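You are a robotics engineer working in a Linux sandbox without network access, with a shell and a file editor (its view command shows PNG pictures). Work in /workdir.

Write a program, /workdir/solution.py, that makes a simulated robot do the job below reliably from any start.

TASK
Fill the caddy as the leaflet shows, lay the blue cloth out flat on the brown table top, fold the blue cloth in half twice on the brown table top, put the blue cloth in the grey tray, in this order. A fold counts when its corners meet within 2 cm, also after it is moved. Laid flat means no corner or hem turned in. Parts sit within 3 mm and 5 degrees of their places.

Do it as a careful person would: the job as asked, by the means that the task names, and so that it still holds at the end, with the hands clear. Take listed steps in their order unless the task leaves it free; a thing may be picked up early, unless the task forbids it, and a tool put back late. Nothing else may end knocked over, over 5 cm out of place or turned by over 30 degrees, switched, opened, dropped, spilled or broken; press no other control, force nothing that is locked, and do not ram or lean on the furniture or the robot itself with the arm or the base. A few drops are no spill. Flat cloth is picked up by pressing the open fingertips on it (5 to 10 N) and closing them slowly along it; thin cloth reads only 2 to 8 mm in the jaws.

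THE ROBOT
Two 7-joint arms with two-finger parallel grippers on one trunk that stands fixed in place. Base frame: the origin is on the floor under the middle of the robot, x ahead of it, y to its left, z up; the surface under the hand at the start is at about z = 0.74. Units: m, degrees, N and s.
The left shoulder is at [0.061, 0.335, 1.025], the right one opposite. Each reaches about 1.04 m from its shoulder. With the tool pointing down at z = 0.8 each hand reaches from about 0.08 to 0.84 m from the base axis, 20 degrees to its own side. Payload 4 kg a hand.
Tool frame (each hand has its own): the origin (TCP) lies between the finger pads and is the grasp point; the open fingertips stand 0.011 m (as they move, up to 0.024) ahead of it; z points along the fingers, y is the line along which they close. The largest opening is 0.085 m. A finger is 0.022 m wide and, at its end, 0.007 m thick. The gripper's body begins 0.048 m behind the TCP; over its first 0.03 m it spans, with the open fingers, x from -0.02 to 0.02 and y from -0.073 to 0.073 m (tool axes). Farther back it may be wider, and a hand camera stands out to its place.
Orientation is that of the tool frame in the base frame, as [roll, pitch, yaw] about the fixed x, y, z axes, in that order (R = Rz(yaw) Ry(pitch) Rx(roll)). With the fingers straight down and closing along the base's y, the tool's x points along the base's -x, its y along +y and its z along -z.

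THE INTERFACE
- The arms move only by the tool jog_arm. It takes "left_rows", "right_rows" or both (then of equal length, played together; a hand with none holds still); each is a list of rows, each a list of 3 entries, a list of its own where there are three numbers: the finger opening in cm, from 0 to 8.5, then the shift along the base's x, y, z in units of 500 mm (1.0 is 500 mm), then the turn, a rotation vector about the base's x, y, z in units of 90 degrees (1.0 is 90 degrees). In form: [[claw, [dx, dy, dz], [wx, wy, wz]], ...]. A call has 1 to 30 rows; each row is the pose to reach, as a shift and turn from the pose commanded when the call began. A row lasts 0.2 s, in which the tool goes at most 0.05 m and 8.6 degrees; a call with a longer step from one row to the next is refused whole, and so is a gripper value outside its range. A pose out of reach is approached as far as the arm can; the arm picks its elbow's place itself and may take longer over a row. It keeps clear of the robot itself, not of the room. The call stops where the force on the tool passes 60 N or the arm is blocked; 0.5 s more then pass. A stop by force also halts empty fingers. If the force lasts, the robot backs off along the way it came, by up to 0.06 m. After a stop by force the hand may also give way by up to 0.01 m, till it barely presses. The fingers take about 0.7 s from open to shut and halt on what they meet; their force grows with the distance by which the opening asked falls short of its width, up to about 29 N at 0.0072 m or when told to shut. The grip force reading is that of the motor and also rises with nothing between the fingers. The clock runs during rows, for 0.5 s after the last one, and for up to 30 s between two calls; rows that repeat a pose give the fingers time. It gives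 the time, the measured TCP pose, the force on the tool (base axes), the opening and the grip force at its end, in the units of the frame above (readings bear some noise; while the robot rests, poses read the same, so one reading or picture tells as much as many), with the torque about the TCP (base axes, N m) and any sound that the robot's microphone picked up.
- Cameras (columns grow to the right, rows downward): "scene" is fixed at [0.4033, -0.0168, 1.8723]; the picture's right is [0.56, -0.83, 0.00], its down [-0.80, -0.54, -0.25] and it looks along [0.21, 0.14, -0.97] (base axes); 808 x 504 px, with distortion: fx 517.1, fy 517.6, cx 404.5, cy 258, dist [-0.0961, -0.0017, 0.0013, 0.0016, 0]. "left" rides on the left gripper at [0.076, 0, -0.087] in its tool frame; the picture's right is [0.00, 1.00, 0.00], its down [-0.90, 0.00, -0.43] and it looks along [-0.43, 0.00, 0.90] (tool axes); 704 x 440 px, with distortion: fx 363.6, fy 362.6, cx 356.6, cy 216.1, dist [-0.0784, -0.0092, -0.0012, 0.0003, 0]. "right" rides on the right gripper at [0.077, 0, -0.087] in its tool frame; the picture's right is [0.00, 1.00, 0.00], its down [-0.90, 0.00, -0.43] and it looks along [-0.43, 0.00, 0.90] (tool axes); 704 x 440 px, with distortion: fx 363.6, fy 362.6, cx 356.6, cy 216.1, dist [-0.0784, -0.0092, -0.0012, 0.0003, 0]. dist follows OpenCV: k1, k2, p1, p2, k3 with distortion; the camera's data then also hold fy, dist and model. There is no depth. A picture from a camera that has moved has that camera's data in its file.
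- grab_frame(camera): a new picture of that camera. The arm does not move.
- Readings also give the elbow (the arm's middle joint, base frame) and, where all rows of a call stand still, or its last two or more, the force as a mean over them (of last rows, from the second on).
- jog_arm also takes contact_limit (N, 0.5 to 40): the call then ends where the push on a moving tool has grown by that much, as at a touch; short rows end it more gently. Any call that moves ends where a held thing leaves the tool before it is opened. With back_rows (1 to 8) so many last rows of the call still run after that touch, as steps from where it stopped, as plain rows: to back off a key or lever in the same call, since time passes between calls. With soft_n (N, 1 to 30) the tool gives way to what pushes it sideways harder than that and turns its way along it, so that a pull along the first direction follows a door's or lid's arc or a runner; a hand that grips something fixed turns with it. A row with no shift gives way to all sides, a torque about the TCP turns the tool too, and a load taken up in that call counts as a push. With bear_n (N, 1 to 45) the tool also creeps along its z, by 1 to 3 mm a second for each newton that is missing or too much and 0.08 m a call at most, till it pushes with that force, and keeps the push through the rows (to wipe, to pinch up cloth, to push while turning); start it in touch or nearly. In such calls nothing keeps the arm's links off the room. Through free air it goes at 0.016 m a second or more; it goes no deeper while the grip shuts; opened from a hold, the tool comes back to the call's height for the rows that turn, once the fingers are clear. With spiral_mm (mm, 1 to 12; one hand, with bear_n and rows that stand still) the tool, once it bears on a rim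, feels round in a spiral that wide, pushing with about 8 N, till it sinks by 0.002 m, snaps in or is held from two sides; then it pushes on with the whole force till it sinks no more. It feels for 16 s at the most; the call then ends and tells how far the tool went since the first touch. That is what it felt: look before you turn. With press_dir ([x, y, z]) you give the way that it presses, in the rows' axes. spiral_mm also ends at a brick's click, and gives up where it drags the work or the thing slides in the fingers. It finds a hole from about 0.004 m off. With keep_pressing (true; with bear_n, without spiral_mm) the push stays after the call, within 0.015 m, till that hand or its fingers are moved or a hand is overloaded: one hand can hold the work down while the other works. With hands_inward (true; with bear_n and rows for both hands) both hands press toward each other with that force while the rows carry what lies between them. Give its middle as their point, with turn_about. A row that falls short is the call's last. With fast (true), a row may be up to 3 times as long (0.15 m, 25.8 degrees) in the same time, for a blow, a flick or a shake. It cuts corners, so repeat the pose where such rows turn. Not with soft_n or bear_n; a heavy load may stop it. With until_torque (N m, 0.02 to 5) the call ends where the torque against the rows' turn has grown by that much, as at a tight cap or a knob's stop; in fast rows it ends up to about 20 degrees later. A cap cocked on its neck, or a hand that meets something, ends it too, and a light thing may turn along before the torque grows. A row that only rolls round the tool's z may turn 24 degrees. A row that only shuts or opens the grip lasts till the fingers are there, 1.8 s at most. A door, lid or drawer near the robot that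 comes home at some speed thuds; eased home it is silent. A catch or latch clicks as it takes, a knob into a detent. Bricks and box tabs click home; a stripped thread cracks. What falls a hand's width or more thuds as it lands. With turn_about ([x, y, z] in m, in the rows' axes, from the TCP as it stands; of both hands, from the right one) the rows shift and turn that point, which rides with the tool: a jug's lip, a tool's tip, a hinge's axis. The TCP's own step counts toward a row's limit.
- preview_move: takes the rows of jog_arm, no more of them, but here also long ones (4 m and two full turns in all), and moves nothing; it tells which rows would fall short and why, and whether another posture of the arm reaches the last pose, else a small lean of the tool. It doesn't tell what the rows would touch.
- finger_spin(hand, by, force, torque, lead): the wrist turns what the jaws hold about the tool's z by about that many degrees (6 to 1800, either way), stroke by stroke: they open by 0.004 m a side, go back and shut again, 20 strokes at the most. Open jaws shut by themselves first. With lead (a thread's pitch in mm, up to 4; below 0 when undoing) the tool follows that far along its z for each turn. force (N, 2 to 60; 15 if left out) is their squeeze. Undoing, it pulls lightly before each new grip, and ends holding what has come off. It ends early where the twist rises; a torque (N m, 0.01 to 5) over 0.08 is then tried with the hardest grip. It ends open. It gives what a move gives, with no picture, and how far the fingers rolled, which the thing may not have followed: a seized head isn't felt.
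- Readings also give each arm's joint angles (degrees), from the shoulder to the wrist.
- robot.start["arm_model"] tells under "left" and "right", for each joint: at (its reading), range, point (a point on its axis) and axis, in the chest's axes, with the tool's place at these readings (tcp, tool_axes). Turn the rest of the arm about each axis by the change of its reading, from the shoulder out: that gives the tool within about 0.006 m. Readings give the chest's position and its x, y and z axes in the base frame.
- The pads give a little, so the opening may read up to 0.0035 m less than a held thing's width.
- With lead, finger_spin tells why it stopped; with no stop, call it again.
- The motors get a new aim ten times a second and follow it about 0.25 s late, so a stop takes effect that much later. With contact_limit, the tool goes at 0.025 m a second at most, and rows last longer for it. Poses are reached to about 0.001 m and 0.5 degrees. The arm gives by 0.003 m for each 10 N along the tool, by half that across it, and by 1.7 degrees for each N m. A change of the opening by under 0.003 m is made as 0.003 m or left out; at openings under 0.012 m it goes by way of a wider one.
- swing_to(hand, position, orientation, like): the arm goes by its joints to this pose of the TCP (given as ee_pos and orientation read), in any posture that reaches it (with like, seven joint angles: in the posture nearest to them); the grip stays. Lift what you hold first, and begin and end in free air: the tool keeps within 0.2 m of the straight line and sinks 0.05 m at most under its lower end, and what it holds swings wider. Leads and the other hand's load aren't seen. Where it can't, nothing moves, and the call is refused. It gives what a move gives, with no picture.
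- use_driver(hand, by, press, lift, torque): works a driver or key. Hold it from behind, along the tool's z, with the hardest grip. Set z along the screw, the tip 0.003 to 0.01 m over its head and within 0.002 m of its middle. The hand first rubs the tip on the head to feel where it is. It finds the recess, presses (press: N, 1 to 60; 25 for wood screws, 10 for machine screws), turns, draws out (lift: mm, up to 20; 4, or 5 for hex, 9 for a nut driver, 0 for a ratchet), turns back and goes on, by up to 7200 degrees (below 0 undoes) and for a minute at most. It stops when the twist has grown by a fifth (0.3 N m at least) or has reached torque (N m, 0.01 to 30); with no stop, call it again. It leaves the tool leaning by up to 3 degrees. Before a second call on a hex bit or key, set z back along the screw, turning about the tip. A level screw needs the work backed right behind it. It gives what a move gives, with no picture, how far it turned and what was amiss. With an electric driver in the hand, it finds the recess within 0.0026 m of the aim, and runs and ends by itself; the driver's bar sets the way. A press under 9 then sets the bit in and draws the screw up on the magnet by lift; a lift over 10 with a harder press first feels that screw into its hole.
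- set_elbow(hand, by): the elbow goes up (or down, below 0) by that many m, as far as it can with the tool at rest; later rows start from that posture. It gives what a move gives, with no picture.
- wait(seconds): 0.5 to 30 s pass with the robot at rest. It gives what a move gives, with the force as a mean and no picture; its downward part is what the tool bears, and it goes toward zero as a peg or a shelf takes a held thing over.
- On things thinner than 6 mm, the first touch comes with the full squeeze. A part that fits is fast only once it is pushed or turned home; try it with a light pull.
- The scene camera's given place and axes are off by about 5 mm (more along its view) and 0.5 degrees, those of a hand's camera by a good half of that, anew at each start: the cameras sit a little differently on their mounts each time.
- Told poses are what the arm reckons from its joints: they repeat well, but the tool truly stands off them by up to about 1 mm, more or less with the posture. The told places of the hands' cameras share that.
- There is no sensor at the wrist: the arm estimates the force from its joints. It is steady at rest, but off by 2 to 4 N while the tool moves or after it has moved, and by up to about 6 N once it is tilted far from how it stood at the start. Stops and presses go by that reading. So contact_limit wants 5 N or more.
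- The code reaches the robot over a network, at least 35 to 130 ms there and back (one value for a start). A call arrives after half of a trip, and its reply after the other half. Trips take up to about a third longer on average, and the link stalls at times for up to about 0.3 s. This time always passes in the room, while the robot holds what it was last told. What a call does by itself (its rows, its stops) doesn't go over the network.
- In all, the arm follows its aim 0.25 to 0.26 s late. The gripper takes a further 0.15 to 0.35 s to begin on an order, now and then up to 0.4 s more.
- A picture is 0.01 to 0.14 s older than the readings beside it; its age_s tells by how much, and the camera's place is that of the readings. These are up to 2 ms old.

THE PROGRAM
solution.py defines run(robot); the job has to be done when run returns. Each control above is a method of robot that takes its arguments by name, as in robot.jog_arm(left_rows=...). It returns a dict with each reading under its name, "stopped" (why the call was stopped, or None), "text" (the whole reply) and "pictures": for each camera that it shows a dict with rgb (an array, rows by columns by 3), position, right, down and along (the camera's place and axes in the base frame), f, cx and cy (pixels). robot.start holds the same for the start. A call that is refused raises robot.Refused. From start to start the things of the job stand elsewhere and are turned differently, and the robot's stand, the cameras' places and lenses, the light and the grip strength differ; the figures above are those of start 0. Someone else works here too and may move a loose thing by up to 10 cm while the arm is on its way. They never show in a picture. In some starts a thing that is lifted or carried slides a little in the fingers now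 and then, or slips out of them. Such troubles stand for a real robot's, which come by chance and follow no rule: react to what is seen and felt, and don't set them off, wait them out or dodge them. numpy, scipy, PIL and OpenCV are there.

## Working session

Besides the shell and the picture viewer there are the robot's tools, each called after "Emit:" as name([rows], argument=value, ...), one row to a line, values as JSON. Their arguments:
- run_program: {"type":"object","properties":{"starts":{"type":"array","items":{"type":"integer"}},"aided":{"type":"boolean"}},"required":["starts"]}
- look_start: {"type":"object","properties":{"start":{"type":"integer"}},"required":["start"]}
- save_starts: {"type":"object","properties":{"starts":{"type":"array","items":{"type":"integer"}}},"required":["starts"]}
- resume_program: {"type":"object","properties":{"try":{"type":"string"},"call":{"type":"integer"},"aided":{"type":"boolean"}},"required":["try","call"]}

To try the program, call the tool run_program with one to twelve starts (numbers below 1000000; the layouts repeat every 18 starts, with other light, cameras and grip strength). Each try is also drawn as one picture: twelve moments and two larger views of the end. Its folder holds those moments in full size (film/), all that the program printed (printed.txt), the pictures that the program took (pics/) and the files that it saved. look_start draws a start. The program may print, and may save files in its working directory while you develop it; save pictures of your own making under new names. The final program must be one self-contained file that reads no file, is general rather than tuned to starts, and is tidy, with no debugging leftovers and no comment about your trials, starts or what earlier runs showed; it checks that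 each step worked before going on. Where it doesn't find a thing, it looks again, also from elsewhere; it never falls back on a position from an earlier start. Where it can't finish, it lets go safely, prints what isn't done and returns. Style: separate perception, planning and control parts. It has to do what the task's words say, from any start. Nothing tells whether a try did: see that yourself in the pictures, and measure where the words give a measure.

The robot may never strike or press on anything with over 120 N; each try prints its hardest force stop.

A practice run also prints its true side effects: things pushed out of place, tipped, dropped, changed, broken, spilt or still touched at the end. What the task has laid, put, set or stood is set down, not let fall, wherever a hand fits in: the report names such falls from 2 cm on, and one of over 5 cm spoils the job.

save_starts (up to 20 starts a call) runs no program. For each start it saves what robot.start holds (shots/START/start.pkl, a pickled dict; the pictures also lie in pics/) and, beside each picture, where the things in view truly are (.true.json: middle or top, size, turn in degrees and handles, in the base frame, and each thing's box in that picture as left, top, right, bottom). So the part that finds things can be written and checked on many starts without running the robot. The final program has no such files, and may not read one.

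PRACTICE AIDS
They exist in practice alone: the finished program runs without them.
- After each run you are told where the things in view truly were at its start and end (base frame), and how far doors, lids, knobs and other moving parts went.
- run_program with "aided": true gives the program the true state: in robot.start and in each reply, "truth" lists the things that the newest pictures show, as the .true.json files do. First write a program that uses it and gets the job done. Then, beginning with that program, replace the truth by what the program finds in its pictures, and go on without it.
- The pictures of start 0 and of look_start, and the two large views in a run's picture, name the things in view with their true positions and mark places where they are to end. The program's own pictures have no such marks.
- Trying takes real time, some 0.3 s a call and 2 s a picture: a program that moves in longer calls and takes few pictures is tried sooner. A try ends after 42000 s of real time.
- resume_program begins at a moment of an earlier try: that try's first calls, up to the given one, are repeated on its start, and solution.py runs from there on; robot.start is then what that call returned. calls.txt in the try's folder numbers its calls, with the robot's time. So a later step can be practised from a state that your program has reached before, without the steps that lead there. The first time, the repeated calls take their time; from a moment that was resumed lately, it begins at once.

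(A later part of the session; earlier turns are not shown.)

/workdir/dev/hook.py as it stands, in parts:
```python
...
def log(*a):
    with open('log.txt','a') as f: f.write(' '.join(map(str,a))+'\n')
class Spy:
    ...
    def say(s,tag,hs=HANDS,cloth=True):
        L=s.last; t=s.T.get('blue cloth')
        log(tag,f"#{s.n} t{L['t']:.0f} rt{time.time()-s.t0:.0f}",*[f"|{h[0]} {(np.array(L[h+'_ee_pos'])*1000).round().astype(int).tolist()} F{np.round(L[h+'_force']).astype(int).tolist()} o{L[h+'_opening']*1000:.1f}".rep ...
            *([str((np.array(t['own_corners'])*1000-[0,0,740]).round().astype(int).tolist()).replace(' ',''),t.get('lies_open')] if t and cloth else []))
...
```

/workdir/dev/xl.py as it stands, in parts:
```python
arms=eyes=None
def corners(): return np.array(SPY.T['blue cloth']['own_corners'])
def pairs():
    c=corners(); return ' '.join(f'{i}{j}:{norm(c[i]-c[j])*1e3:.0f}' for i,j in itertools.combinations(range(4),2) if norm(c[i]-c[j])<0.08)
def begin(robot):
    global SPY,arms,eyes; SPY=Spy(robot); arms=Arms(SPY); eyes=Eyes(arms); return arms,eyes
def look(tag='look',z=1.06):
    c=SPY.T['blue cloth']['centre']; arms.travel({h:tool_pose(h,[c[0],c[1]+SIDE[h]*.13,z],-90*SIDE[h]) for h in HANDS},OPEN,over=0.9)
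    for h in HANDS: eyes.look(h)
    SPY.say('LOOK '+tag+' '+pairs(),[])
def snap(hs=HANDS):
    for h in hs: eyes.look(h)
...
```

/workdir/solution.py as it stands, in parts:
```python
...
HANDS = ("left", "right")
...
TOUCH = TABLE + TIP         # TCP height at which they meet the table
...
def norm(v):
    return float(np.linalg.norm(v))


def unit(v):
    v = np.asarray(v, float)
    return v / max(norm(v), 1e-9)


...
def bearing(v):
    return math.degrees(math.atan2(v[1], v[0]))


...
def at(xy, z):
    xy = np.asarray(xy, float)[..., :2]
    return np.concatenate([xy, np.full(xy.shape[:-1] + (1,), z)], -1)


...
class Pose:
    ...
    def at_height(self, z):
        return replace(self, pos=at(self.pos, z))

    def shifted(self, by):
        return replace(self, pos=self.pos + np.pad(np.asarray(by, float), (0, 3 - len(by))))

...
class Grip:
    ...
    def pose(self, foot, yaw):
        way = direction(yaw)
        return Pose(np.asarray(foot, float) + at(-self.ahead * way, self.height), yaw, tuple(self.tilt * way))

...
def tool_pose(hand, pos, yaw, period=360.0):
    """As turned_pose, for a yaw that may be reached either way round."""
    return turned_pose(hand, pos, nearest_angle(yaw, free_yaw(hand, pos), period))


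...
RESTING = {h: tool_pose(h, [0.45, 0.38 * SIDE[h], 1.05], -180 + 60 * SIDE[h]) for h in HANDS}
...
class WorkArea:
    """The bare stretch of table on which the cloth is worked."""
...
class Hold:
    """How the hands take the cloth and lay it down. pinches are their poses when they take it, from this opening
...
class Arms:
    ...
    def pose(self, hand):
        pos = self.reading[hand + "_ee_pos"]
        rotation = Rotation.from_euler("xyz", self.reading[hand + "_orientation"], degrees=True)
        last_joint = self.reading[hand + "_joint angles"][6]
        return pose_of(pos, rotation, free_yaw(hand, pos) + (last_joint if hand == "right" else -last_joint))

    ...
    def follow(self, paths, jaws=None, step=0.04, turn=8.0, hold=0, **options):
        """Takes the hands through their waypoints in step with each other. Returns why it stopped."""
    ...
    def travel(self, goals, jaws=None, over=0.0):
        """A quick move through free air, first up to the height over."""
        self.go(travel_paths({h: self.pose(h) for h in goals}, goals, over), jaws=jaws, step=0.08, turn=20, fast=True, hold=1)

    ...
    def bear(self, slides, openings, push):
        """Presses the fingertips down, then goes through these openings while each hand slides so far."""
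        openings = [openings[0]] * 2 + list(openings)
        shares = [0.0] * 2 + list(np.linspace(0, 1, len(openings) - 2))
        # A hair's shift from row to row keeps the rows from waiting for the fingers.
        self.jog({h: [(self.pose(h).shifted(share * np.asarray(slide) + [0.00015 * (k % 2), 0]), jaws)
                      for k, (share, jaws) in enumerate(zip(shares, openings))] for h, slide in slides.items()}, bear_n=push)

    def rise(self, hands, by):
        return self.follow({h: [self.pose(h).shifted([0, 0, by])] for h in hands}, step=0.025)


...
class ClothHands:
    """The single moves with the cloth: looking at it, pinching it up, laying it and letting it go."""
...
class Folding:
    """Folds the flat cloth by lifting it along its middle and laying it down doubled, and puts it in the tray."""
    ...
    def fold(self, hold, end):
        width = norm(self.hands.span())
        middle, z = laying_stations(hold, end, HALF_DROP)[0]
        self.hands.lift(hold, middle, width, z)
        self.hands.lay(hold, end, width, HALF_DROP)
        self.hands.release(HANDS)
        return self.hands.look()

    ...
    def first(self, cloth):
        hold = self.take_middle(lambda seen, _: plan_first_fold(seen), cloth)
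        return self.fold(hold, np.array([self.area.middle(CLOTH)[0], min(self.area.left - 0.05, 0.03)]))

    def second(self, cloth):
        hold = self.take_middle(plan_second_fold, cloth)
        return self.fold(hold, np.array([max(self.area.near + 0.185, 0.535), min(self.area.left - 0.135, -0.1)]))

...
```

```bash
cd /workdir; for s in 55 56 57 58 61 63; do echo "== $s"; cat runs/033_start$s/log.txt | grep -v mount | cut -c1-230; done
```

```text
== 55
variant first two release plain
caddy done #68 t94 rt323
WorkArea(near=0.33, right=-0.35099999999999976, left=0.18600000000000072)
LOOK share 0.32  #90 t131 rt456 [[389,128,2],[446,62,1],[546,-26,1],[547,116,16]] 0.31
  take #95  l:c0[22,5,22]o2.5y-359 r:c2[-4,23,26]o2.0y-127 01:70
  stretch #99 0.322 l:c0[24,12,36]o2.5y-358 r:c2[-52,0,42]o2.0y-135 13:46
  lay #101  l:c0[21,14,27]o2.5y-362 r:c2[-33,37,27]o2.0y-135 13:52
LOOK share 0.50 TRI 13:53 #109 t164 rt735 [[430,91,5],[635,-90,3],[448,-307,1],[585,-109,3]] 0.49
  take #114  r:c3[-16,16,34]o2.0y-88 13:54
LOOK share 0.41 TRI  #122 t185 rt884 [[427,97,12],[380,-81,20],[484,-256,9],[276,-127,18]] 0.39
  take #127  l:c0[-26,-15,18]o3.1y-285 r:c3[-20,0,11]o2.0y-167 
  stretch #131 0.216 l:c0[-27,-16,19]o3.1y-225 r:c3[-20,-1,11]o2.0y-135 
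  lay #133  l:c0[-27,-16,18]o3.1y-225 r:c3[-20,0,11]o2.0y-135 
LOOK share 0.74  #140 t216 rt1123 [[341,98,5],[555,56,1],[610,-204,1],[337,-169,4]] 0.7
  take #145  l:c3[-30,14,23]o2.0y-144 r:c2[-23,0,15]o2.0y-49 
  stretch #149 0.232 l:c3[-32,5,28]o2.5y-225 r:c2[-23,-1,15]o2.0y-135 
  lay #151  l:c3[-18,-17,28]o2.0y-225 r:c2[-23,-1,14]o2.0y-135 
LOOK share 0.90L[279,285,251,258] g[(-1,84),(4,97),(2,92),(4,99)] sw[6,9,5,10]   #158 t247 rt1359 [[603,130,1],[623,-161,1],[341,-181,13],[373,89,1]] 0.86
  take #162  l:c0[28,-4,26]o2.5y-128 r:c1[24,0,34]o1.7y-223 
  STOP 166 stopped in row 3 (right hand): the held thing left the tool; the commanded pose is now the measured one
PRINT cloth: it slipped out of the fingers; looking again
LOOK share 0.33 12:50 #173 t270 rt1528 [[515,-115,1],[506,-15,27],[514,28,3],[393,29,7]] 0.32
  take #178  l:c2[-36,3,23]o3.1y-362 r:c0[31,-1,26]o2.5y-150 12:51
  stretch #182 0.331 l:c2[-31,10,27]o3.1y-315 r:c0[27,-1,29]o2.8y-225 
  lay #184  l:c2[-30,10,26]o3.1y-315 r:c0[28,0,28]o2.5y-225 13:67
LOOK share 0.32 13:70 #192 t305 rt1852 [[531,-283,4],[399,-43,1],[546,91,1],[406,-104,35]] 0.31
  take #196  l:c3[-6,46,2]o0.0y-195 r:c0[44,9,17]o2.5y-249 13:61
NOT FLAT the cloth does not come to lie flat
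LOOK share 0.33 13:67 #204 t321 rt1952 [[508,-280,1],[387,-58,1],[535,95,1],[406,-113,34]] 0.32
== 56
variant first two release slide
PRINT putty tub: the left arm fell short; looking again
  STOP 82 stopped in row 4 (left hand): the held thing left the tool; the commanded pose is now the measured one
PRINT putty tub: stopped in row 4 (left hand): the held thing left the tool; the commanded pose is now the measured one; looking again
caddy done #113 t164 rt514
WorkArea(near=0.33, right=-0.3989999999999998, left=0.13800000000000068)
LOOK share 0.21 01:57 #135 t200 rt619 [[406,75,14],[452,44,1],[563,-50,1],[509,131,5]] 0.21
  take #140  l:c0[28,-13,18]o2.1y-363 r:c2[40,-17,26]o2.1y-253 01:43
  stretch #144 0.312 l:c0[27,-14,20]o2.8y-364 r:c2[54,6,47]o2.1y-313 13:66
  lay #146  l:c0[28,-13,18]o2.3y-367 r:c2[29,-1,-1]o2.1y-315 13:68
LOOK share 0.52 TRI 13:65 #155 t235 rt919 [[420,54,1],[629,-141,3],[427,-349,7],[570,-169,4]] 0.51
  take #160  r:c3[-29,8,28]o2.1y-90 13:62
LOOK share 0.45  #168 t257 rt1054 [[416,63,16],[366,-145,8],[403,-353,5],[258,-165,-26]] 0.43
  take #172  l:c0[31,7,6]o3.2y-108 r:c2[33,3,15]o2.3y-273 
  stretch #176 0.362 l:c0[30,6,5]o3.7y-135 r:c2[33,1,16]o2.3y-225 13:23
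  lay #178  l:c0[30,6,5]o3.2y-135 r:c2[31,1,20]o2.3y-225 13:17
LOOK share 0.45 TRI 13:16 #186 t285 rt1295 [[543,27,3],[374,-168,1],[541,-391,4],[374,-184,2]] 0.44
  take #191  r:c3[-2,-52,35]o2.3y-89 13:19
LOOK share 0.42 13:18 #199 t310 rt1480 [[546,26,1],[590,-168,9],[570,-392,1],[598,-184,10]] 0.39
  take #203  l:c0[-36,8,23]o2.8y-256 r:c2[-23,0,24]o2.3y-106 13:17
  stretch #207 0.376 l:c0[-38,4,24]o3.2y-226 r:c2[-23,1,25]o2.8y-135 13:21
  lay #209  l:c0[-37,5,24]o3.2y-225 r:c2[-23,1,25]o2.8y-135 13:19
LOOK share 0.44 TRI 13:18 #217 t339 rt1724 [[415,87,2],[607,-122,10],[432,-328,4],[591,-118,2]] 0.43
  take #222  r:c3[1,45,34]o2.8y-89 13:18
LOOK share 0.42 13:25 #230 t365 rt1915 [[398,92,8],[372,-125,14],[424,-327,10],[350,-130,3]] 0.38
  take #234  r:c0[30,0,4]o3.2y-102 13:26
  lay #238  r:c0[30,3,4]o2.8y-90 13:73
NOT FLAT the cloth does not come to lie flat
LOOK share 0.40 13:72 #246 t397 rt2135 [[490,102,7],[405,-109,4],[570,-308,10],[474,-87,1]] 0.39
== 57
variant first one release plain
caddy done #99 t128 rt450
WorkArea(near=0.36600000000000016, right=-0.45299999999999985, left=0.09600000000000064)
LOOK share 0.22  #121 t166 rt558 [[460,79,1],[502,0,1],[602,-81,1],[553,111,1]] 0.22
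  take #125  r:c2[19,0,23]o2.0y-212 
  lay #129  r:c2[20,0,24]o2.0y-90 13:40
LOOK share 0.38 13:35 #137 t199 rt779 [[456,-355,2],[539,-137,0],[526,46,1],[504,-135,1]] 0.4
  take #141  l:c3[34,-4,32]o3.6y-249 r:c0[20,0,20]o2.0y-296 13:29
  stretch #145 0.244 l:c3[29,-3,128]o3.6y-225 r:c0[20,0,20]o2.0y-315 13:77
  lay #147  l:c2[-42,-19,28]o3.1y-225 r:c0[19,0,20]o2.0y-315 
LOOK share 0.47 TRI  #154 t228 rt1065 [[398,-278,10],[593,-86,10],[384,23,1],[512,-35,3]] 0.46
  take #159  r:c3[47,9,25]o2.0y-89 13:78
NOT FLAT the cloth is not to be seen
e seen

During handling of the above exception, another exception occurred:

Traceback (most recent call last):
  File "solution.py", line 1842, in run
    try: _run(robot)
         ~~~~^^^^^^^
  File "solution.py", line 1837, in run
    log('NOT FLAT',e); cloth=hands.look()
                             ~~~~~~~~~~^^
  File "solution.py", line 1807, in look
    def look(self): c=_look(self); SPY.say('LOOK '+metrics(c)+' '+pairs(),[]); return c
                      ~~~~~^^^^^^
  File "solution.py", line 1518, in look
    self.whereabouts = cloth.middle if cloth else self.eyes.search("cloth", lambda seen: find_heap(seen, TABLE_GRID))
                                                  ~~~~~~~~~~~~~~~~^^^^^^^^^^^^^^^^^^^^^^^^^^^^^^^^^^^^^^^^^^^^^^^^^^^
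  File "solution.py", line 1293, in search
    raise Trouble(f"the {what} is not to be seen")
<run_path>.Trouble: the cloth is not to be seen

== 58
variant first one release slide
caddy done #85 t118 rt421
WorkArea(near=0.36600000000000016, right=-0.4019999999999998, left=0.2520000000000008)
LOOK share 0.32 01:80 #107 t156 rt536 [[445,133,7],[479,61,1],[615,13,1],[612,153,16]] 0.3
  take #112  r:c0[29,1,21]o3.2y-17 
  lay #116  r:c0[27,-4,22]o2.8y-90 13:50
LOOK share 0.38 13:48 #124 t189 rt830 [[523,213,3],[551,56,11],[496,-105,7],[536,12,1]] 0.37
  take #129  l:c0[-25,-14,13]o3.7y-268 r:c2[-7,-1,7]o2.3y-102 13:45
  stretch #133 0.305 l:c0[-26,-14,14]o3.7y-225 r:c2[-6,0,7]o2.8y-135 13:58
  lay #135  l:c0[-27,-14,13]o3.7y-225 r:c2[-6,-1,7]o2.3y-135 
LOOK share 0.47 TRI  #143 t220 rt1134 [[385,170,9],[500,54,10],[376,-183,20],[567,10,1]] 0.45
  take #148  r:c1[43,12,22]o1.6y-90 13:71
NOT FLAT the cloth is not to be seen
e seen

During handling of the above exception, another exception occurred:

Traceback (most recent call last):
  File "solution.py", line 1842, in run
    try: _run(robot)
         ~~~~^^^^^^^
  File "solution.py", line 1837, in run
    log('NOT FLAT',e); cloth=hands.look()
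                             ~~~~~~~~~~^^
  File "solution.py", line 1807, in look
    def look(self): c=_look(self); SPY.say('LOOK '+metrics(c)+' '+pairs(),[]); return c
                      ~~~~~^^^^^^
  File "solution.py", line 1518, in look
    self.whereabouts = cloth.middle if cloth else self.eyes.search("cloth", lambda seen: find_heap(seen, TABLE_GRID))
                                                  ~~~~~~~~~~~~~~~~^^^^^^^^^^^^^^^^^^^^^^^^^^^^^^^^^^^^^^^^^^^^^^^^^^^
  File "solution.py", line 1293, in search
    raise Trouble(f"the {what} is not to be seen")
<run_path>.Trouble: the cloth is not to be seen

== 61
variant first one release slide
caddy done #75 t101 rt357
WorkArea(near=0.33, right=-0.4949999999999999, left=0.33900000000000086)
LOOK share 0.23 01:60 #97 t139 rt480 [[415,0,14],[443,-52,1],[563,-159,4],[533,6,1]] 0.23
  take #101  r:c0[-34,1,11]o2.7y-202 01:53
  lay #105  r:c0[-33,0,10]o2.7y-270 
LOOK share 0.40  #112 t172 rt794 [[477,316,5],[542,186,1],[381,-6,6],[538,57,1]] 0.39
  take #116  l:c0[41,-2,15]o2.3y-94 r:c3[20,11,31]o1.9y-217 
  stretch #120 0.202 l:c0[41,1,16]o2.3y-135 r:c3[-15,-16,48]o1.9y-225 
  lay #122  l:c0[41,1,15]o2.3y-135 r:c3[2,-17,27]o1.9y-225 
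LOOK share 0.73L[263,265,159,287] g[(2,88),(9,86),(-3,106),(13,90)] sw[11,4,7,4]   #130 t204 rt1105 [[634,142,6],[503,180,13],[366,-57,6],[625,-116,1]] 0.68
  take #134  l:c1[-28,0,22]o1.5y-257 r:c2[-26,-1,13]o2.3y-162 
  STOP 138 stopped in row 3 (left hand): the held thing left the tool; the commanded pose is now the measured one
PRINT cloth: it slipped out of the fingers; looking again
LOOK share 0.30  #145 t232 rt1297 [[530,-16,1],[463,-103,1],[452,67,18],[574,-127,11]] 0.29
  take #149  l:c2[-24,1,9]o3.0y-187 r:c3[24,-26,31]o2.7y-291 13:77
  stretch #153 0.212 l:c2[-23,1,8]o2.7y-225 r:c3[8,-26,11]o2.7y-298 
  lay #155  l:c2[-24,1,9]o2.7y-225 r:c3[20,-28,18]o2.7y-291 
LOOK share 0.57  #163 t260 rt1583 [[458,-206,1],[502,66,1],[337,129,19],[388,-151,16]] 0.55
  take #167  l:c1[14,-6,33]o0.0y-144 r:c0[29,1,11]o2.3y-248 03:79
LOOK share 0.57  #175 t275 rt1699 [[465,-205,8],[529,64,1],[346,132,18],[397,-148,18]] 0.55
  take #179  l:c1[19,-2,27]o1.5y-151 r:c0[31,-5,11]o2.3y-252 
  stretch #183 0.230 l:c1[16,-3,34]o1.5y-135 r:c0[30,-8,13]o2.3y-225 
  lay #185  l:c1[20,-10,28]o1.5y-135 r:c0[30,-8,13]o2.3y-225 
LOOK share 0.97L[287,283,269,292] g[(1,92),(3,81),(2,86),(1,92)] sw[2,15,2,7]   #193 t302 rt1917 [[643,-145,6],[629,138,1],[372,162,10],[352,-129,1]] 0.91
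  take #198  r:c2[23,-1,3]o1.9y-48 
  lay #202  r:c2[24,1,4]o1.9y-90 13:39
NOT FLAT the cloth does not come to lie flat
LOOK share 0.36 13:39 #210 t334 rt2127 [[436,-26,1],[534,62,1],[501,307,5],[519,27,9]] 0.35
== 63
variant first one release plain
caddy done #100 t126 rt451
WorkArea(near=0.36600000000000016, right=-0.4919999999999999, left=0.07200000000000062)
LOOK share 0.27 01:56 #122 t164 rt566 [[491,-39,1],[535,-74,1],[667,-166,1],[622,-26,16]] 0.26
  take #126  r:c0[-35,-2,12]o2.9y-186 01:60
  lay #130  r:c0[-35,-8,13]o2.9y-270 13:33
LOOK share 0.35 13:28 #137 t197 rt840 [[524,42,3],[566,-193,1],[497,-325,1],[557,-220,2]] 0.34
  take #141  l:c0[34,-37,22]o2.4y-109 r:c2[3,-2,24]o2.4y-274 13:28
  stretch #145 0.321 l:c0[38,-35,22]o2.9y-135 r:c2[3,-1,24]o2.4y-225 13:33
  lay #147  l:c0[37,-36,23]o2.9y-135 r:c2[3,-1,25]o2.4y-225 13:30
LOOK share 0.41 TRI 13:30 #154 t223 rt1117 [[576,10,3],[404,-174,1],[576,-376,8],[424,-197,1]] 0.4
  take #159  r:c3[-11,-35,35]o2.4y-93 13:20
LOOK share 0.38 13:13 #167 t246 rt1256 [[615,15,10],[622,-186,3],[565,-375,3],[631,-196,3]] 0.36
  take #172  l:c0[-41,8,15]o2.9y-288 r:c2[-1,-1,24]o2.9y-60 13:13
  stretch #176 0.350 l:c0[-41,5,17]o2.4y-225 r:c2[0,-1,26]o2.9y-135 13:34
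  lay #178  l:c0[-41,5,17]o2.4y-225 r:c2[1,-1,26]o2.9y-135 13:28
LOOK share 0.41 TRI 13:27 #185 t278 rt1522 [[489,-21,9],[647,-212,2],[466,-391,14],[623,-224,2]] 0.4
  take #190  r:c3[-13,28,33]o1.9y-90 13:40
LOOK share 0.76  #198 t300 rt1656 [[493,-20,12],[650,-216,5],[479,-402,20],[409,-229,1]] 0.72
  take #202  l:c0[35,0,15]o3.5y-100 r:c1[23,10,31]o1.9y-176 
  stretch #206 0.214 l:c0[34,0,14]o3.2y-135 r:c1[14,0,46]o1.9y-225 
  lay #208  l:c0[34,-2,14]o3.2y-135 r:c1[17,12,20]o1.9y-225 
LOOK share 0.82L[273,225,240,281] g[(7,85),(-3,107),(-7,91),(22,81)] sw[12,4,24,10]   #215 t329 rt1892 [[678,-31,10],[660,-284,4],[401,-323,13],[440,-46,1]] 0.76
  take #219  l:c3[-21,-4,32]o1.3y-259 r:c2[24,-2,17]o2.4y-311 
  STOP 222 stopped in row 12 (left hand): the held thing left the tool; the commanded pose is now the measured one
PRINT cloth: stopped in row 12 (left hand): the held thing left the tool; the commanded pose is now the measured one; looking again
NOT FLAT the cloth does not come to lie flat
LOOK share 0.24 01:78 03:31 #229 t355 rt2071 [[499,-249,1],[543,-310,21],[536,-119,32],[521,-227,0]] 0.24
```

```bash
cd /workdir; for s in 54 64 65; do echo "== $s"; cat runs/033_start$s/log.txt | grep -v mount | cut -c1-200 | head -40;  tail -5 runs/033_start$s/calls.txt | cut -c1-250; done; ls runs/033_start64 | head -50 | tr '\n' ' '
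```

```text
== 54
variant first two release plain
PRINT putty tub: it has shifted in the fingers; looking again
PRINT putty tub: it has shifted in the fingers; looking again
PRINT putty tub: it has shifted in the fingers; looking again
',[],False)
                                           ~~~~~~~~~~~^^
  File "solution.py", line 1736, in survey
                                                     ~^^^^^^^^^^^^^
  File "solution.py", line 1279, in survey
    self.arms.travel({h: tool_pose(h, [x, SIDE[h] * y, 1.07], -90 * SIDE[h]) for h in hands}, over=1.04)
    ~~~~~~~~~~~~~~~~^^^^^^^^^^^^^^^^^^^^^^^^^^^^^^^^^^^^^^^^^^^^^^^^^^^^^^^^^^^^^^^^^^^^^^^^^^^^^^^^^^^^
  File "solution.py", line 1225, in travel
    self.go(travel_paths({h: self.pose(h) for h in goals}, goals, over), jaws=jaws, step=0.08, turn=20, fast=True, hold=1)
    ~~~~~~~^^^^^^^^^^^^^^^^^^^^^^^^^^^^^^^^^^^^^^^^^^^^^^^^^^^^^^^^^^^^^^^^^^^^^^^^^^^^^^^^^^^^^^^^^^^^^^^^^^^^^^^^^^^^^^^
  File "solution.py", line 1218, in go
    raise Trouble(stopped)
<run_path>.Trouble: the left arm fell short

111 160.7 s jog_arm
112 161.9 s jog_arm
113 163.2 s jog_arm
114 163.3 s grab_frame
115 166.3 s jog_arm
== 64
variant first two release plain
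',[],False)
                                           ~~~~~~~~~~~^^
  File "solution.py", line 1736, in survey
                                                     ~^^^^^^^^^^^^^
  File "solution.py", line 1279, in survey
    self.arms.travel({h: tool_pose(h, [x, SIDE[h] * y, 1.07], -90 * SIDE[h]) for h in hands}, over=1.04)
    ~~~~~~~~~~~~~~~~^^^^^^^^^^^^^^^^^^^^^^^^^^^^^^^^^^^^^^^^^^^^^^^^^^^^^^^^^^^^^^^^^^^^^^^^^^^^^^^^^^^^
  File "solution.py", line 1225, in travel
    self.go(travel_paths({h: self.pose(h) for h in goals}, goals, over), jaws=jaws, step=0.08, turn=20, fast=True, hold=1)
    ~~~~~~~^^^^^^^^^^^^^^^^^^^^^^^^^^^^^^^^^^^^^^^^^^^^^^^^^^^^^^^^^^^^^^^^^^^^^^^^^^^^^^^^^^^^^^^^^^^^^^^^^^^^^^^^^^^^^^^
  File "solution.py", line 1218, in go
    raise Trouble(stopped)
<run_path>.Trouble: the left arm fell short

56 74.8 s jog_arm
57 76.0 s jog_arm
58 77.4 s jog_arm
59 77.4 s grab_frame
60 79.1 s jog_arm
== 65
variant first two release plain
PRINT swab tube: it does not stand in its hole; looking again
PRINT swab tube: the left arm fell short; looking again
PRINT swab tube: it is not where it was; looking again
PRINT swab tube: it is not where it was; looking again
PRINT swab tube: it is not where it was; looking again
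above)):
           ~~~~~~~~~~~~~~~^^^^^^^^^^^^^^^^^^^^^^^^^^^^^^^^^^^^^^
  File "solution.py", line 1359, in close_look
    raise Trouble("it is not where it was")
<run_path>.Trouble: it is not where it was

During handling of the above exception, another exception occurred:

Traceback (most recent call last):
  File "solution.py", line 1842, in run
    try: _run(robot)
         ~~~~^^^^^^^
  File "solution.py", line 1833, in run
    hands,posts,tray=setup(robot); S=Spreading(hands,posts); S.poor=3*(v%2)
                     ~~~~~^^^^^^^
  File "solution.py", line 1825, in setup
    if with_caddy: work.fill(views); views=eyes.survey(); SPY.say('caddy done',[],False)
                   ~~~~~~~~~^^^^^^^
  File "solution.py", line 1317, in fill
    raise Trouble(f"the {part.name} is not in the caddy: {trouble}")
<run_path>.Trouble: the swab tube is not in the caddy: it is not where it was

196 264.1 s grab_frame
197 268.8 s jog_arm
198 268.9 s grab_frame
199 270.8 s jog_arm
200 270.9 s grab_frame
calls.txt film film.png log.txt p003l_survey.pkl p004r_survey.pkl p006l_survey.pkl p007r_survey.pkl p009l_survey.pkl p010r_survey.pkl p013l_close_look.pkl p017l_aim.pkl p023l_check_seat.pkl p025l_close_look.pkl p029l_aim.pkl p035l_check_seat.pkl p037l_close_look.pkl p041l_aim.pkl p047l_check_seat.pkl p049l_close_look.pkl p053l_aim.pkl p059l_check_seat.pkl pics printed.txt solution.py 
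```

```bash
cd /workdir; cat dev/o.py; cat dev/lib.py; ls runs/033_start60/*.pkl | tail -40 | xargs -n1 basename | tr '\n' ' '; ls runs/033_start60/pics | tail -5; which gcc g++ cc clang; python3 -c "import mujoco" 
```

```text
# o.py out cols half res files... : ortho views round the cloth with true corners
exec(open('/workdir/dev/lib.py').read()); sys.path.insert(0,'dev'); import vis
half,res=float(sys.argv[3]),float(sys.argv[4])
cv2.imwrite(sys.argv[1],vis.grid([vis.clothview(f,half,res,'/'.join(f.split('/')[-2:])[:3]+f.split('/')[-1][:5]) for f in sys.argv[5:]],int(sys.argv[2])))
import glob,pickle,sys,os
for _f in sorted(glob.glob('/workdir/src/[0-5]*.py')): exec(compile(open(_f).read(),_f,'exec'))
def load(f):
    p,T,R=pickle.load(open(f,'rb')); return p,T,R
def rpose(R,h): return pose_of(R[h+'_ee_pos'],Rotation.from_euler('xyz',R[h+'_orientation'],degrees=True),-180)
S12=[1,2,3,4,5,7,8,9,10,13,14,17]
import re,json
def mounts(d):
    M={h:np.zeros(6) for h in HANDS}
    for l in open(d+'/log.txt'):
        m=re.match(r'mount (\w+) \[(.*)\]',l)
        if m: M[m[1]]=np.array(m[2].split(),float)/1000
    if int(os.path.basename(d)[:3])<=17:
        if d not in _MC:
            _MC[d]={}
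            for h in HANDS:
                L=[load(f) for f in sorted(glob.glob(d+f'/p*{h[0]}_dev_survey.pkl'))[:3]]; _MC[d][h]=find_mount([l[0] for l in L],rpose(L[-1][2],h),L[-1][2][h+'_opening'])
        return _MC[d]
    return M
_MC={}
def vw(f):
    p,T,R=load(f); h='left' if os.path.basename(f)[4]=='l' else 'right'; return View(p,mounts(os.path.dirname(f))[h],R[h+'_opening']),T,R
D18=[f'runs/016_start{s}' for s in(1,3,7,9,10,14)]+[f'runs/017_start{s}' for s in(18,20,22,23,24,26,29,30,31,33,34,35)]
def survey(d):
    L=[vw(f) for f in sorted(glob.glob(d+'/p*survey.pkl'))[:6]]; return [l[0] for l in L],L[-1][1]
np.set_printoptions(precision=2,suppress=True,linewidth=170)
p122l_look.pkl p123r_look.pkl p129r_snap.pkl p135l_look.pkl p136r_look.pkl p141l_snap.pkl p142r_snap.pkl p147l_snap.pkl p148r_snap.pkl p152l_look.pkl p153r_look.pkl p158l_snap.pkl p159r_snap.pkl p164l_look.pkl p165r_look.pkl p171l_snap.pkl p172r_snap.pkl p176l_snap.pkl p177r_snap.pkl p181l_look.pkl p182r_look.pkl p187l_snap.pkl p188r_snap.pkl p192l_snap.pkl p193r_snap.pkl p197l_look.pkl p198r_look.pkl p202r_look.pkl p205r_look.pkl p214r_look.pkl p217r_look.pkl p219l_look.pkl p220r_look.pkl p226r_snap.pkl p232l_look.pkl p233r_look.pkl p237r_look.pkl p240r_look.pkl p249r_look.pkl p252r_look.pkl 278_right.png
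288_right.json
288_right.png
291_right.json
291_right.pngwhich: no gcc in (/usr/local/sbin:/usr/local/bin:/usr/sbin:/usr/bin:/sbin:/bin)
which: no g++ in (/usr/local/sbin:/usr/local/bin:/usr/sbin:/usr/bin:/sbin:/bin)
which: no cc in (/usr/local/sbin:/usr/local/bin:/usr/sbin:/usr/bin:/sbin:/bin)
which: no clang in (/usr/local/sbin:/usr/local/bin:/usr/sbin:/usr/bin:/sbin:/bin)
```

```bash
cd /workdir; R=runs/033_start60; python3 dev/o.py tmp/a.png 3 0.2 0.0007 $R/p153r_look.pkl $R/p164l_look.pkl $R/p165r_look.pkl $R/p182r_look.pkl $R/p198r_look.pkl $R/p233r_look.pkl
```

```text
(no output)
```

View /workdir/tmp/a.png

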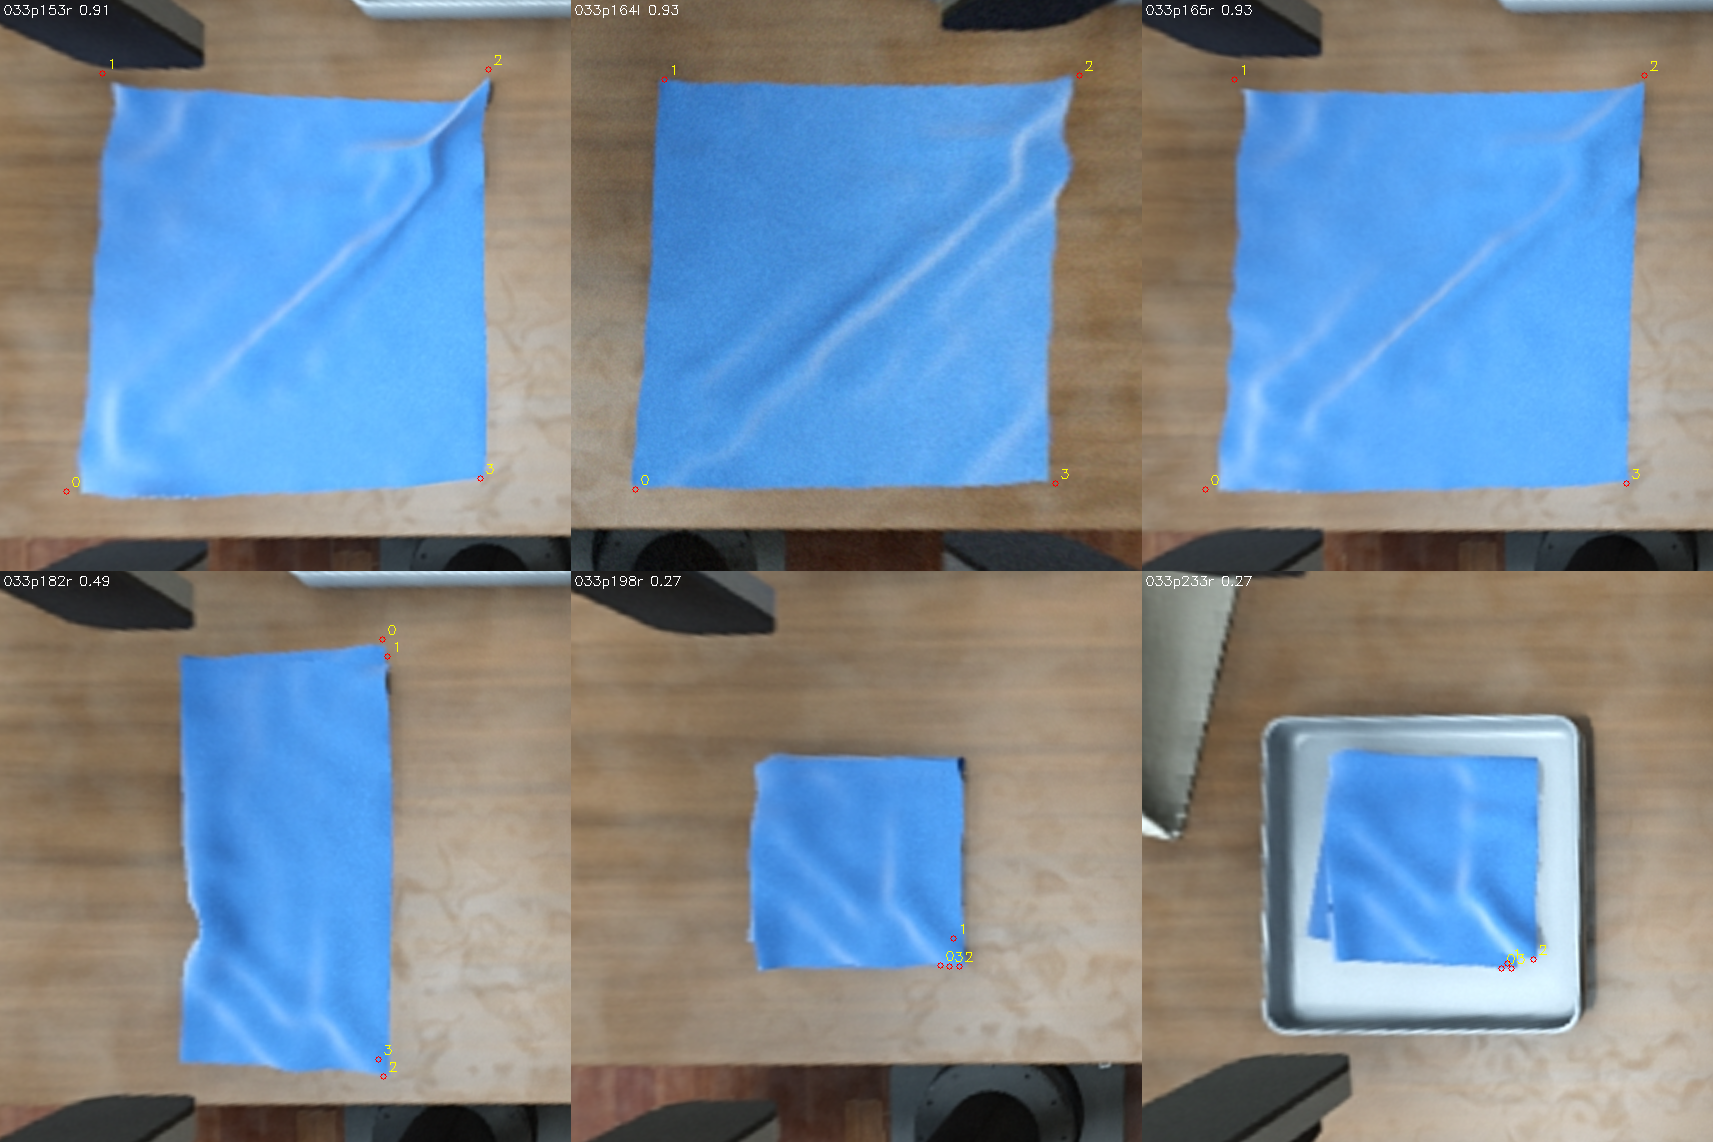

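```bash
cd /workdir
cat dev/mk.sh dev/tail.py; sed -n 1,200p dev/vis.py | head -50
cat > dev/r0.py <<'E'
def resume(robot,area,ml,mr):
    begin(robot); eyes.mounts={'left':np.array(ml)/1000,'right':np.array(mr)/1000}
    log('mount left',np.array(ml)); log('mount right',np.array(mr))
    if 'blue cloth' not in SPY.T: eyes.look('right')
    return ClothHands(arms,eyes,WorkArea(*area),SPY.T['blue cloth']['centre'][:2])
def diag(): c=corners(); return f"D{norm(c[0]-c[2])*1e3:.0f},{norm(c[1]-c[3])*1e3:.0f} S{[round(norm(c[k]-c[k-3])*1e3) for k in range(4)]}"
def pull(spots,slides,push,jaws=0.0,n=5):
    P={h:tool_pose(h,at(spots[h],TOUCH),bearing(slides[h])+90,180) for h in spots}
    arms.travel({h:RESTING[h] for h in HANDS if h not in P}|{h:p.at_height(.80) for h,p in P.items()},jaws,over=.86)
    arms.follow({h:[p.at_height(TOUCH+.004)] for h,p in P.items()},step=.015)
    arms.bear(slides,[jaws]*(n+1),push); snap(list(P)[:1]); SPY.say('pulled '+diag()+' '+pairs(),list(P))
    arms.rise(P,.04)
def by_hand(a,b): return {'left':a,'right':b} if a[1]>b[1] else {'left':b,'right':a}
E
cat > dev/i1.py <<'E'
def run(robot):
    hands=resume(robot,(.363,-.351,.267),[-1.88,4.13,-0.53,-0.2,-0.01,0.43],[-0.5,1.14,-6.9,0.22,0.33,-3.05]); log(diag())
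    for i,j in((1,3),(0,2)):
        c=corners()[:,:2]; m=(c[i]+c[j])/2; T=by_hand(c[i],c[j])
        pull({h:T[h]-.05*unit(T[h]-m) for h in T},{h:.025*unit(T[h]-m) for h in T},4.0)
        cloth=hands.look(); log(diag())
    F=Folding(hands,None); cloth=F.first(cloth)
    c=corners()[:,:2]; k=int(np.argmin(c[:,0])); spot=c[k]+[.03,.03]
    pull({'right':spot},{'right':np.array([.012,0])},3.0,n=3); hands.look()
    pull({'right':spot+[.012,0]},{'right':np.array([-.012,0])},3.0,n=3); cloth=hands.look()
    keep={}; rel0=hands.release
    def rl(hs,jaws=1.8): keep.update({h:arms.pose(h) for h in HANDS}); rel0(hs,jaws)
    hands.release=rl; cloth=F.second(cloth)
    P={h:p.shifted([.014,0]).at_height(TOUCH) for h,p in keep.items()}
    arms.travel({h:p.at_height(.81) for h,p in P.items()},3.8,over=.89); snap()
    arms.follow({h:[p.at_height(TOUCH+.005)] for h,p in P.items()},step=.015)
    arms.bear({h:np.array([-.018,0]) for h in P},np.linspace(3.8,0,5),6.0); arms.rise(P,.014); snap(); SPY.say('regrip '+pairs())
    hold=Hold(P,{"left":-90.0,"right":-270.0},90.0,0.0); F.fold(hold,(P['left'].xy+P['right'].xy)/2+[.03,0])
E
cat > dev/mk.sh <<'E'
#!/bin/sh
# mk.sh NAME... : dev build
cd /workdir; F=""; for n in "$@"; do F="$F dev/$n.py"; done
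cat src/*.py dev/hook.py dev/xl.py $F dev/tail.py > solution.py; python3 dev/undef.py solution.py 2>/dev/null || python3 -m py_compile solution.py
E
ls dev
```

```text
cat src/*.py dev/hook.py dev/xl.py dev/$1.py dev/tail.py > solution.py; python3 dev/names.py solution.py
_run=run
def run(robot):
    try: _run(robot)
    except Exception:
        import traceback; log(traceback.format_exc()[-900:])
import numpy as np, cv2, pickle
def proj(p,P):
    P=np.asarray(P,float); R=np.array([p['right'],p['down'],p['along']],float)
    c=(P-np.array(p['position']))@R.T; x=c[...,0]/c[...,2]; y=c[...,1]/c[...,2]; r=x*x+y*y
    k1,k2,p1,p2,k3=p['dist']; d=1+k1*r+k2*r*r+k3*r**3
    u=(x*d+2*p1*x*y+p2*(r+2*x*x))*p['f']+p['cx']; v=(y*d+p1*(r+2*y*y)+2*p2*x*y)*p['fy']+p['cy']
    bad=(c[...,2]<0.02)|(r>2.2); u=np.where(bad,-1e3,u)
    return np.stack([u,v],-1)
def ortho(p,c,half,res,z=0.742):
    hx,hy=(half,half) if np.isscalar(half) else half
    xs=c[0]+hx-np.arange(int(2*hx/res))*res; ys=c[1]+hy-np.arange(int(2*hy/res))*res
    Xg,Yg=np.meshgrid(xs,ys,indexing='ij'); uv=proj(p,np.stack([Xg,Yg,Xg*0+z],-1)).astype(np.float32)
    im=cv2.remap(np.ascontiguousarray(p['rgb'][...,::-1]),uv[...,0],uv[...,1],cv2.INTER_CUBIC)
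    return im,lambda q:(int(round((c[1]+hy-q[1])/res)),int(round((c[0]+hx-q[0])/res)))
def onplane(p,P,z=0.742):
    o=np.array(p['position']); P=np.array(P); return o+(P-o)*(z-o[2])/(P[2]-o[2])
def grid(ims,cols):
    H=max(i.shape[0] for i in ims);W=max(i.shape[1] for i in ims)
    R=-(-len(ims)//cols); M=np.zeros((R*H,cols*W,3),np.uint8)
    for k,i in enumerate(ims): M[k//cols*H:k//cols*H+i.shape[0],k%cols*W:k%cols*W+i.shape[1]]=i
    return M
def clothview(f,half=0.2,res=0.001,label=None):
    p,T,_=pickle.load(open(f,'rb')); t=T['blue cloth']
    im,px=ortho(p,t['centre'],half,res)
    for k,q in enumerate(t['own_corners']):
        a=px(onplane(p,q)); cv2.circle(im,a,3,(0,0,255),1); cv2.putText(im,str(k),(a[0]+5,a[1]-5),0,0.45,(0,255,255),1)
    cv2.putText(im,(label or f.split('_')[-1][:-4])+f" {t['lies_open']}",(3,14),0,0.45,(255,255,255),1)
    return im
if __name__=='__main__':
    import sys,os
    out,cols,half,res=sys.argv[1],int(sys.argv[2]),float(sys.argv[3]),float(sys.argv[4])
    cv2.imwrite(out,grid([clothview(f,half,res) for f in sys.argv[5:] if os.path.exists(f)],cols))
def raw(f): return np.ascontiguousarray(pickle.load(open(f,'rb'))[0]['rgb'][...,::-1])
def stack(parts):
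    W=max(p.shape[1] for p in parts); return np.vstack([np.pad(p,((0,0),(0,W-p.shape[1]),(0,0))) for p in parts])
e1.py
e10.py
e11.py
e12.py
e13.py
e2.py
e3.py
e4.py
e5.py
e6.py
e7.py
e8.py
e9.py
ex.sh
explib.py
f1.py
f2.py
f3.py
f4.py
g1.py
g2.py
g3.py
g4.py
g5.py
g6.py
g7.py
h0.py
h1.py
hook.py
i1.py
lib.py
m.py
mk.sh
mock.py
mont.py
names.py
o.py
passes.py
r0.py
show.py
t10.py
t11.py
t12.py
t13.py
t14.py
t15.py
t16.py
t17.py
t3.py
t4.py
t5.py
t6.py
t7.py
t8.py
t9.py
t_cal.py
t_cal2.py
tail.py
vis.py
x2.py
xl.py
```

```bash
cd /workdir; cat > dev/mk.sh <<'E'
#!/bin/sh
# mk.sh NAME... : dev build
cd /workdir; F=""; for n in "$@"; do F="$F dev/$n.py"; done
cat src/*.py dev/hook.py dev/xl.py $F dev/tail.py > solution.py; python3 dev/names.py solution.py
E
sed -i 's/after(ClothHands,.take.,True).*/&/' dev/h0.py; sh dev/mk.sh h0 r0 i1; sed -n 1,125p src/20_view.py; sed -n 160,166p runs/033_start60/calls.txt
```

```text
# ---------------------------------------------------------------- perception: cameras

class View:
    """A picture and its camera. mount corrects the told place: a shift and a turn in the camera's axes."""

    def __init__(self, picture, mount=(0.0,) * 6, opening=OPEN / 100):
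        told = np.array([picture["right"], picture["down"], picture["along"]], float)
        self.origin = np.asarray(picture["position"], float) + np.asarray(mount[:3]) @ told
        self.axes = cv2.Rodrigues(np.asarray(mount[3:], float))[0] @ told
        self.matrix = np.array([[picture["f"], 0, picture["cx"]], [0, picture["fy"], picture["cy"]], [0, 0, 1.0]])
        self.distortion = np.asarray(picture["dist"], float)
        self.picture, self.opening = picture, opening

    @cached_property
    def rgb(self):
        return np.asarray(self.picture["rgb"], np.float32)

    @cached_property
    def gripper(self):
        """The pixels that the hand's own fingers may cover."""
        wide = np.array([(0.3, 0.11), (0.46, 0.11), (0.72, 0.38), (1.1, 0.4), (1.1, 0.7), (0.41, 0.7), (0.28, 0.32)])
        shut = np.array([(-0.01, 0.04), (0.11, 0.04), (0.24, 0.22), (0.85, 0.45), (0.85, 0.7), (-0.01, 0.7), (-0.01, 0.3)])
        finger = shut + (wide - shut) * self.opening / (OPEN / 100)
        mask = np.zeros(self.rgb.shape[:2], np.uint8)
        for side in (-1, 1):
            cv2.fillPoly(mask, [np.int32(finger * [side, 1] * self.matrix[0, 0] + self.matrix[:2, 2])], 1)
        return mask > 0

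    @cached_property
    def tones(self):
        """Lightness, redness and yellowness against the brown of the table, which fills most of a picture."""
        red, green, blue = np.log(cv2.GaussianBlur(self.rgb, (0, 0), 0.8) + 4).transpose(2, 0, 1)
        tones = np.dstack([green, red - green, green - blue])
        brown = (red > green) & (red < green + 0.3) & (green > blue) & ~self.gripper
        return tones - np.median(tones[brown if brown.any() else ~self.gripper], 0)

    def project(self, points):
        local = (np.asarray(points, float) - self.origin) @ self.axes.T
        depth = np.maximum(local[..., 2], 1e-3)
        x, y = local[..., 0] / depth, local[..., 1] / depth
        r2 = x * x + y * y
        k1, k2, p1, p2, k3 = self.distortion
        radial = 1 + r2 * (k1 + r2 * (k2 + r2 * k3))
        u = (x * radial + 2 * p1 * x * y + p2 * (r2 + 2 * x * x)) * self.matrix[0, 0] + self.matrix[0, 2]
        v = (y * radial + 2 * p2 * x * y + p1 * (r2 + 2 * y * y)) * self.matrix[1, 1] + self.matrix[1, 2]
        return np.where((r2 < 2.2)[..., None], np.stack([u, v], -1), -1000.0)

    def rays(self, pixels):
        pixels = np.asarray(pixels, float)
        flat = cv2.undistortPoints(pixels.reshape(-1, 1, 2), self.matrix, self.distortion).reshape(pixels.shape)
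        return np.concatenate([flat, np.ones(flat.shape[:-1] + (1,))], -1) @ self.axes

    def on_level(self, pixels, z):
        rays = self.rays(pixels)
        return self.origin + rays * ((z - self.origin[2]) / rays[..., 2:])

    def shows(self, points, border=3):
        pixels = self.project(points)
        rows, columns = self.picture["rgb"].shape[:2]
        return np.all((pixels > border) & (pixels < [columns - 1 - border, rows - 1 - border]), -1)

    def sample(self, image, points, outside=0.0):
        return read_pixels(image, self.project(points), outside)

    def seen(self, image, points):
        """As sample, with nan where the picture ends or the fingers are in the way."""
        return self.sample(np.where(self.gripper, np.nan, image).astype(np.float32), points, np.nan)


def read_pixels(image, pixels, outside=0.0):
    """The image at these (column, row) places."""
    places = np.asarray(pixels, np.float32)
    table = places.reshape(-1, places.shape[-2], 2)
    values = cv2.remap(image, table[..., 0], table[..., 1], cv2.INTER_LINEAR, borderValue=(outside,) * 4)
    return values.reshape(places.shape[:-1] + image.shape[2:])


class Grid:
    """A level raster whose rows run along x and whose columns run along y."""

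    def __init__(self, low, high, pitch):
        self.low, self.pitch = np.array(low, float), pitch
        self.xy = np.stack(np.meshgrid(*(np.arange(a, b, pitch) for a, b in zip(low, high)), indexing="ij"), -1)
        self.shape = self.xy.shape[:2]

    def level(self, z):
        return np.dstack([self.xy, np.full(self.shape, z)])

    def outline(self, mask):
        """The mask's outer edge, counter-clockwise in steps of one pitch."""
        contour = max(cv2.findContours(mask.astype(np.uint8), cv2.RETR_EXTERNAL, cv2.CHAIN_APPROX_NONE)[0], key=len)
        ring = ndimage.gaussian_filter1d(contour[:, 0, ::-1].astype(float), 1.2, axis=0, mode="wrap")
        if cv2.contourArea(ring.astype(np.float32), oriented=True) < 0:
            ring = ring[::-1]
        ring = np.vstack([ring, ring[:1]])
        length = np.r_[0, np.cumsum(np.linalg.norm(np.diff(ring, axis=0), axis=1))]
        even = np.column_stack([np.interp(np.arange(length[-1]), length, ring[:, k]) for k in (0, 1)])
        return self.low + even * self.pitch


def largest_patch(mask):
    labels, count = ndimage.label(mask)
    return labels == 1 + np.argmax(np.bincount(labels.ravel())[1:]) if count else mask


def edges_near(image, pixels, normals, reach):
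    """Along each normal, where a grey image rises or a colour image changes most steeply, and how steeply."""
    steps = np.arange(-reach - 1, reach + 1.01, 0.25)
    profile = read_pixels(image, pixels[:, None] + steps[None, :, None] * normals[:, None], np.nan)
    slope = np.nan_to_num(ndimage.gaussian_filter1d(profile, 3, axis=1, order=1, mode="nearest")) * 4
    if slope.ndim == 3:
        slope = np.linalg.norm(slope, axis=2)
    best = 4 + np.argmax(slope[:, 4:-4], 1)
    rows = np.arange(len(pixels))
    before, peak, after = (slope[rows, best + k] for k in (-2, 0, 2))
    fine = np.clip(0.25 * (before - after) / np.minimum(before - 2 * peak + after, -1e-9), -0.5, 0.5)
    return pixels + (steps[best] + fine)[:, None] * normals, peak


def fit_edges(views, images, model, start, spread, reaches):
    """Moves a model till its edges lie on those of the views' images, which are nan where something is in the way.
    model(values, view) gives points on its edges and the edges' directions; spread is how far the values
    may be off. Returns the values and the share of the points in sight that found their edge."""
    start, spread = np.asarray(start, float), np.asarray(spread, float)
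    steps, share = np.zeros(len(start)), 0.0
160 248.2 s jog_arm
161 250.0 s jog_arm
162 251.2 s jog_arm
163 254.2 s jog_arm
164 254.3 s grab_frame
165 254.4 s grab_frame
166 258.6 s jog_arm
```

Emit:
resume_program(try="033_start60", call=163, aided=true)

```text
start 60: the program ran to its end; ended at 387 s after 87 calls; force stops 0; side effects: none; picture: runs/034_start60/film.png
truly, at the start (base frame, m): cleaning caddy middle [0.583, 0.378, 0.755], turned 85.0 degrees; screen cleaner middle [0.423, 0.256, 0.791], turned 108.0 degrees; dusting brush middle [0.661, 0.474, 0.783], turned 160.0 degrees; swab tube middle [0.506, 0.349, 0.782], turned 158.0 degrees; putty tub middle [0.406, 0.433, 0.769], turned -33.0 degrees; blue cloth middle [0.585, 0.12, 0.756], its own corners [[0.484, 0.163, 0.746], [0.54, 0.124, 0.741], [0.625, 0.011, 0.741], [0.605, 0.227, 0.741]], 23% lying open; brown table top top [0.74, -0.18, 0.74], turned -90.0 degrees; cloth tray top [0.692, -0.145, 0.744], turned -83.0 degrees; grey tray middle [0.692, -0.145, 0.752], turned -83.0 degrees; white spacer middle [0.49, -0.36, 0.751], turned -90.0 degrees; white spacer middle [0.565, -0.36, 0.751], turned -90.0 degrees; white spacer middle [0.49, -0.406, 0.751], turned -90.0 degrees
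truly, at the end (base frame, m): cleaning caddy middle [0.582, 0.379, 0.755], turned 85.0 degrees; screen cleaner middle [0.576, 0.305, 0.799], turned -139.0 degrees; dusting brush middle [0.579, 0.354, 0.791], turned -155.0 degrees; swab tube middle [0.583, 0.396, 0.79], turned -125.0 degrees; putty tub middle [0.588, 0.45, 0.777], turned 36.0 degrees; blue cloth middle [0.531, -0.093, 0.744], its own corners [[0.447, -0.143, 0.741], [0.462, -0.153, 0.742], [0.459, -0.172, 0.748], [0.476, -0.175, 0.741]], 27% lying open; brown table top top [0.74, -0.18, 0.74], turned -90.0 degrees; cloth tray top [0.817, -0.144, 0.744], turned -90.0 degrees; white spacer middle [0.565, -0.36, 0.751], turned -90.0 degrees; white spacer middle [0.49, -0.36, 0.751], turned -90.0 degrees; white spacer middle [0.565, -0.406, 0.751], turned -90.0 degrees; white spacer middle [0.49, -0.406, 0.751], turned -90.0 degrees; white spacer middle [0.565, -0.452, 0.751], turned -90.0 degrees; white spacer middle [0.49, -0.452, 0.751], turned -90.0 degrees; white spacer middle [0.565, -0.498, 0.751], turned -90.0 degrees; white spacer middle [0.49, -0.498, 0.751], turned -90.0 degrees
```

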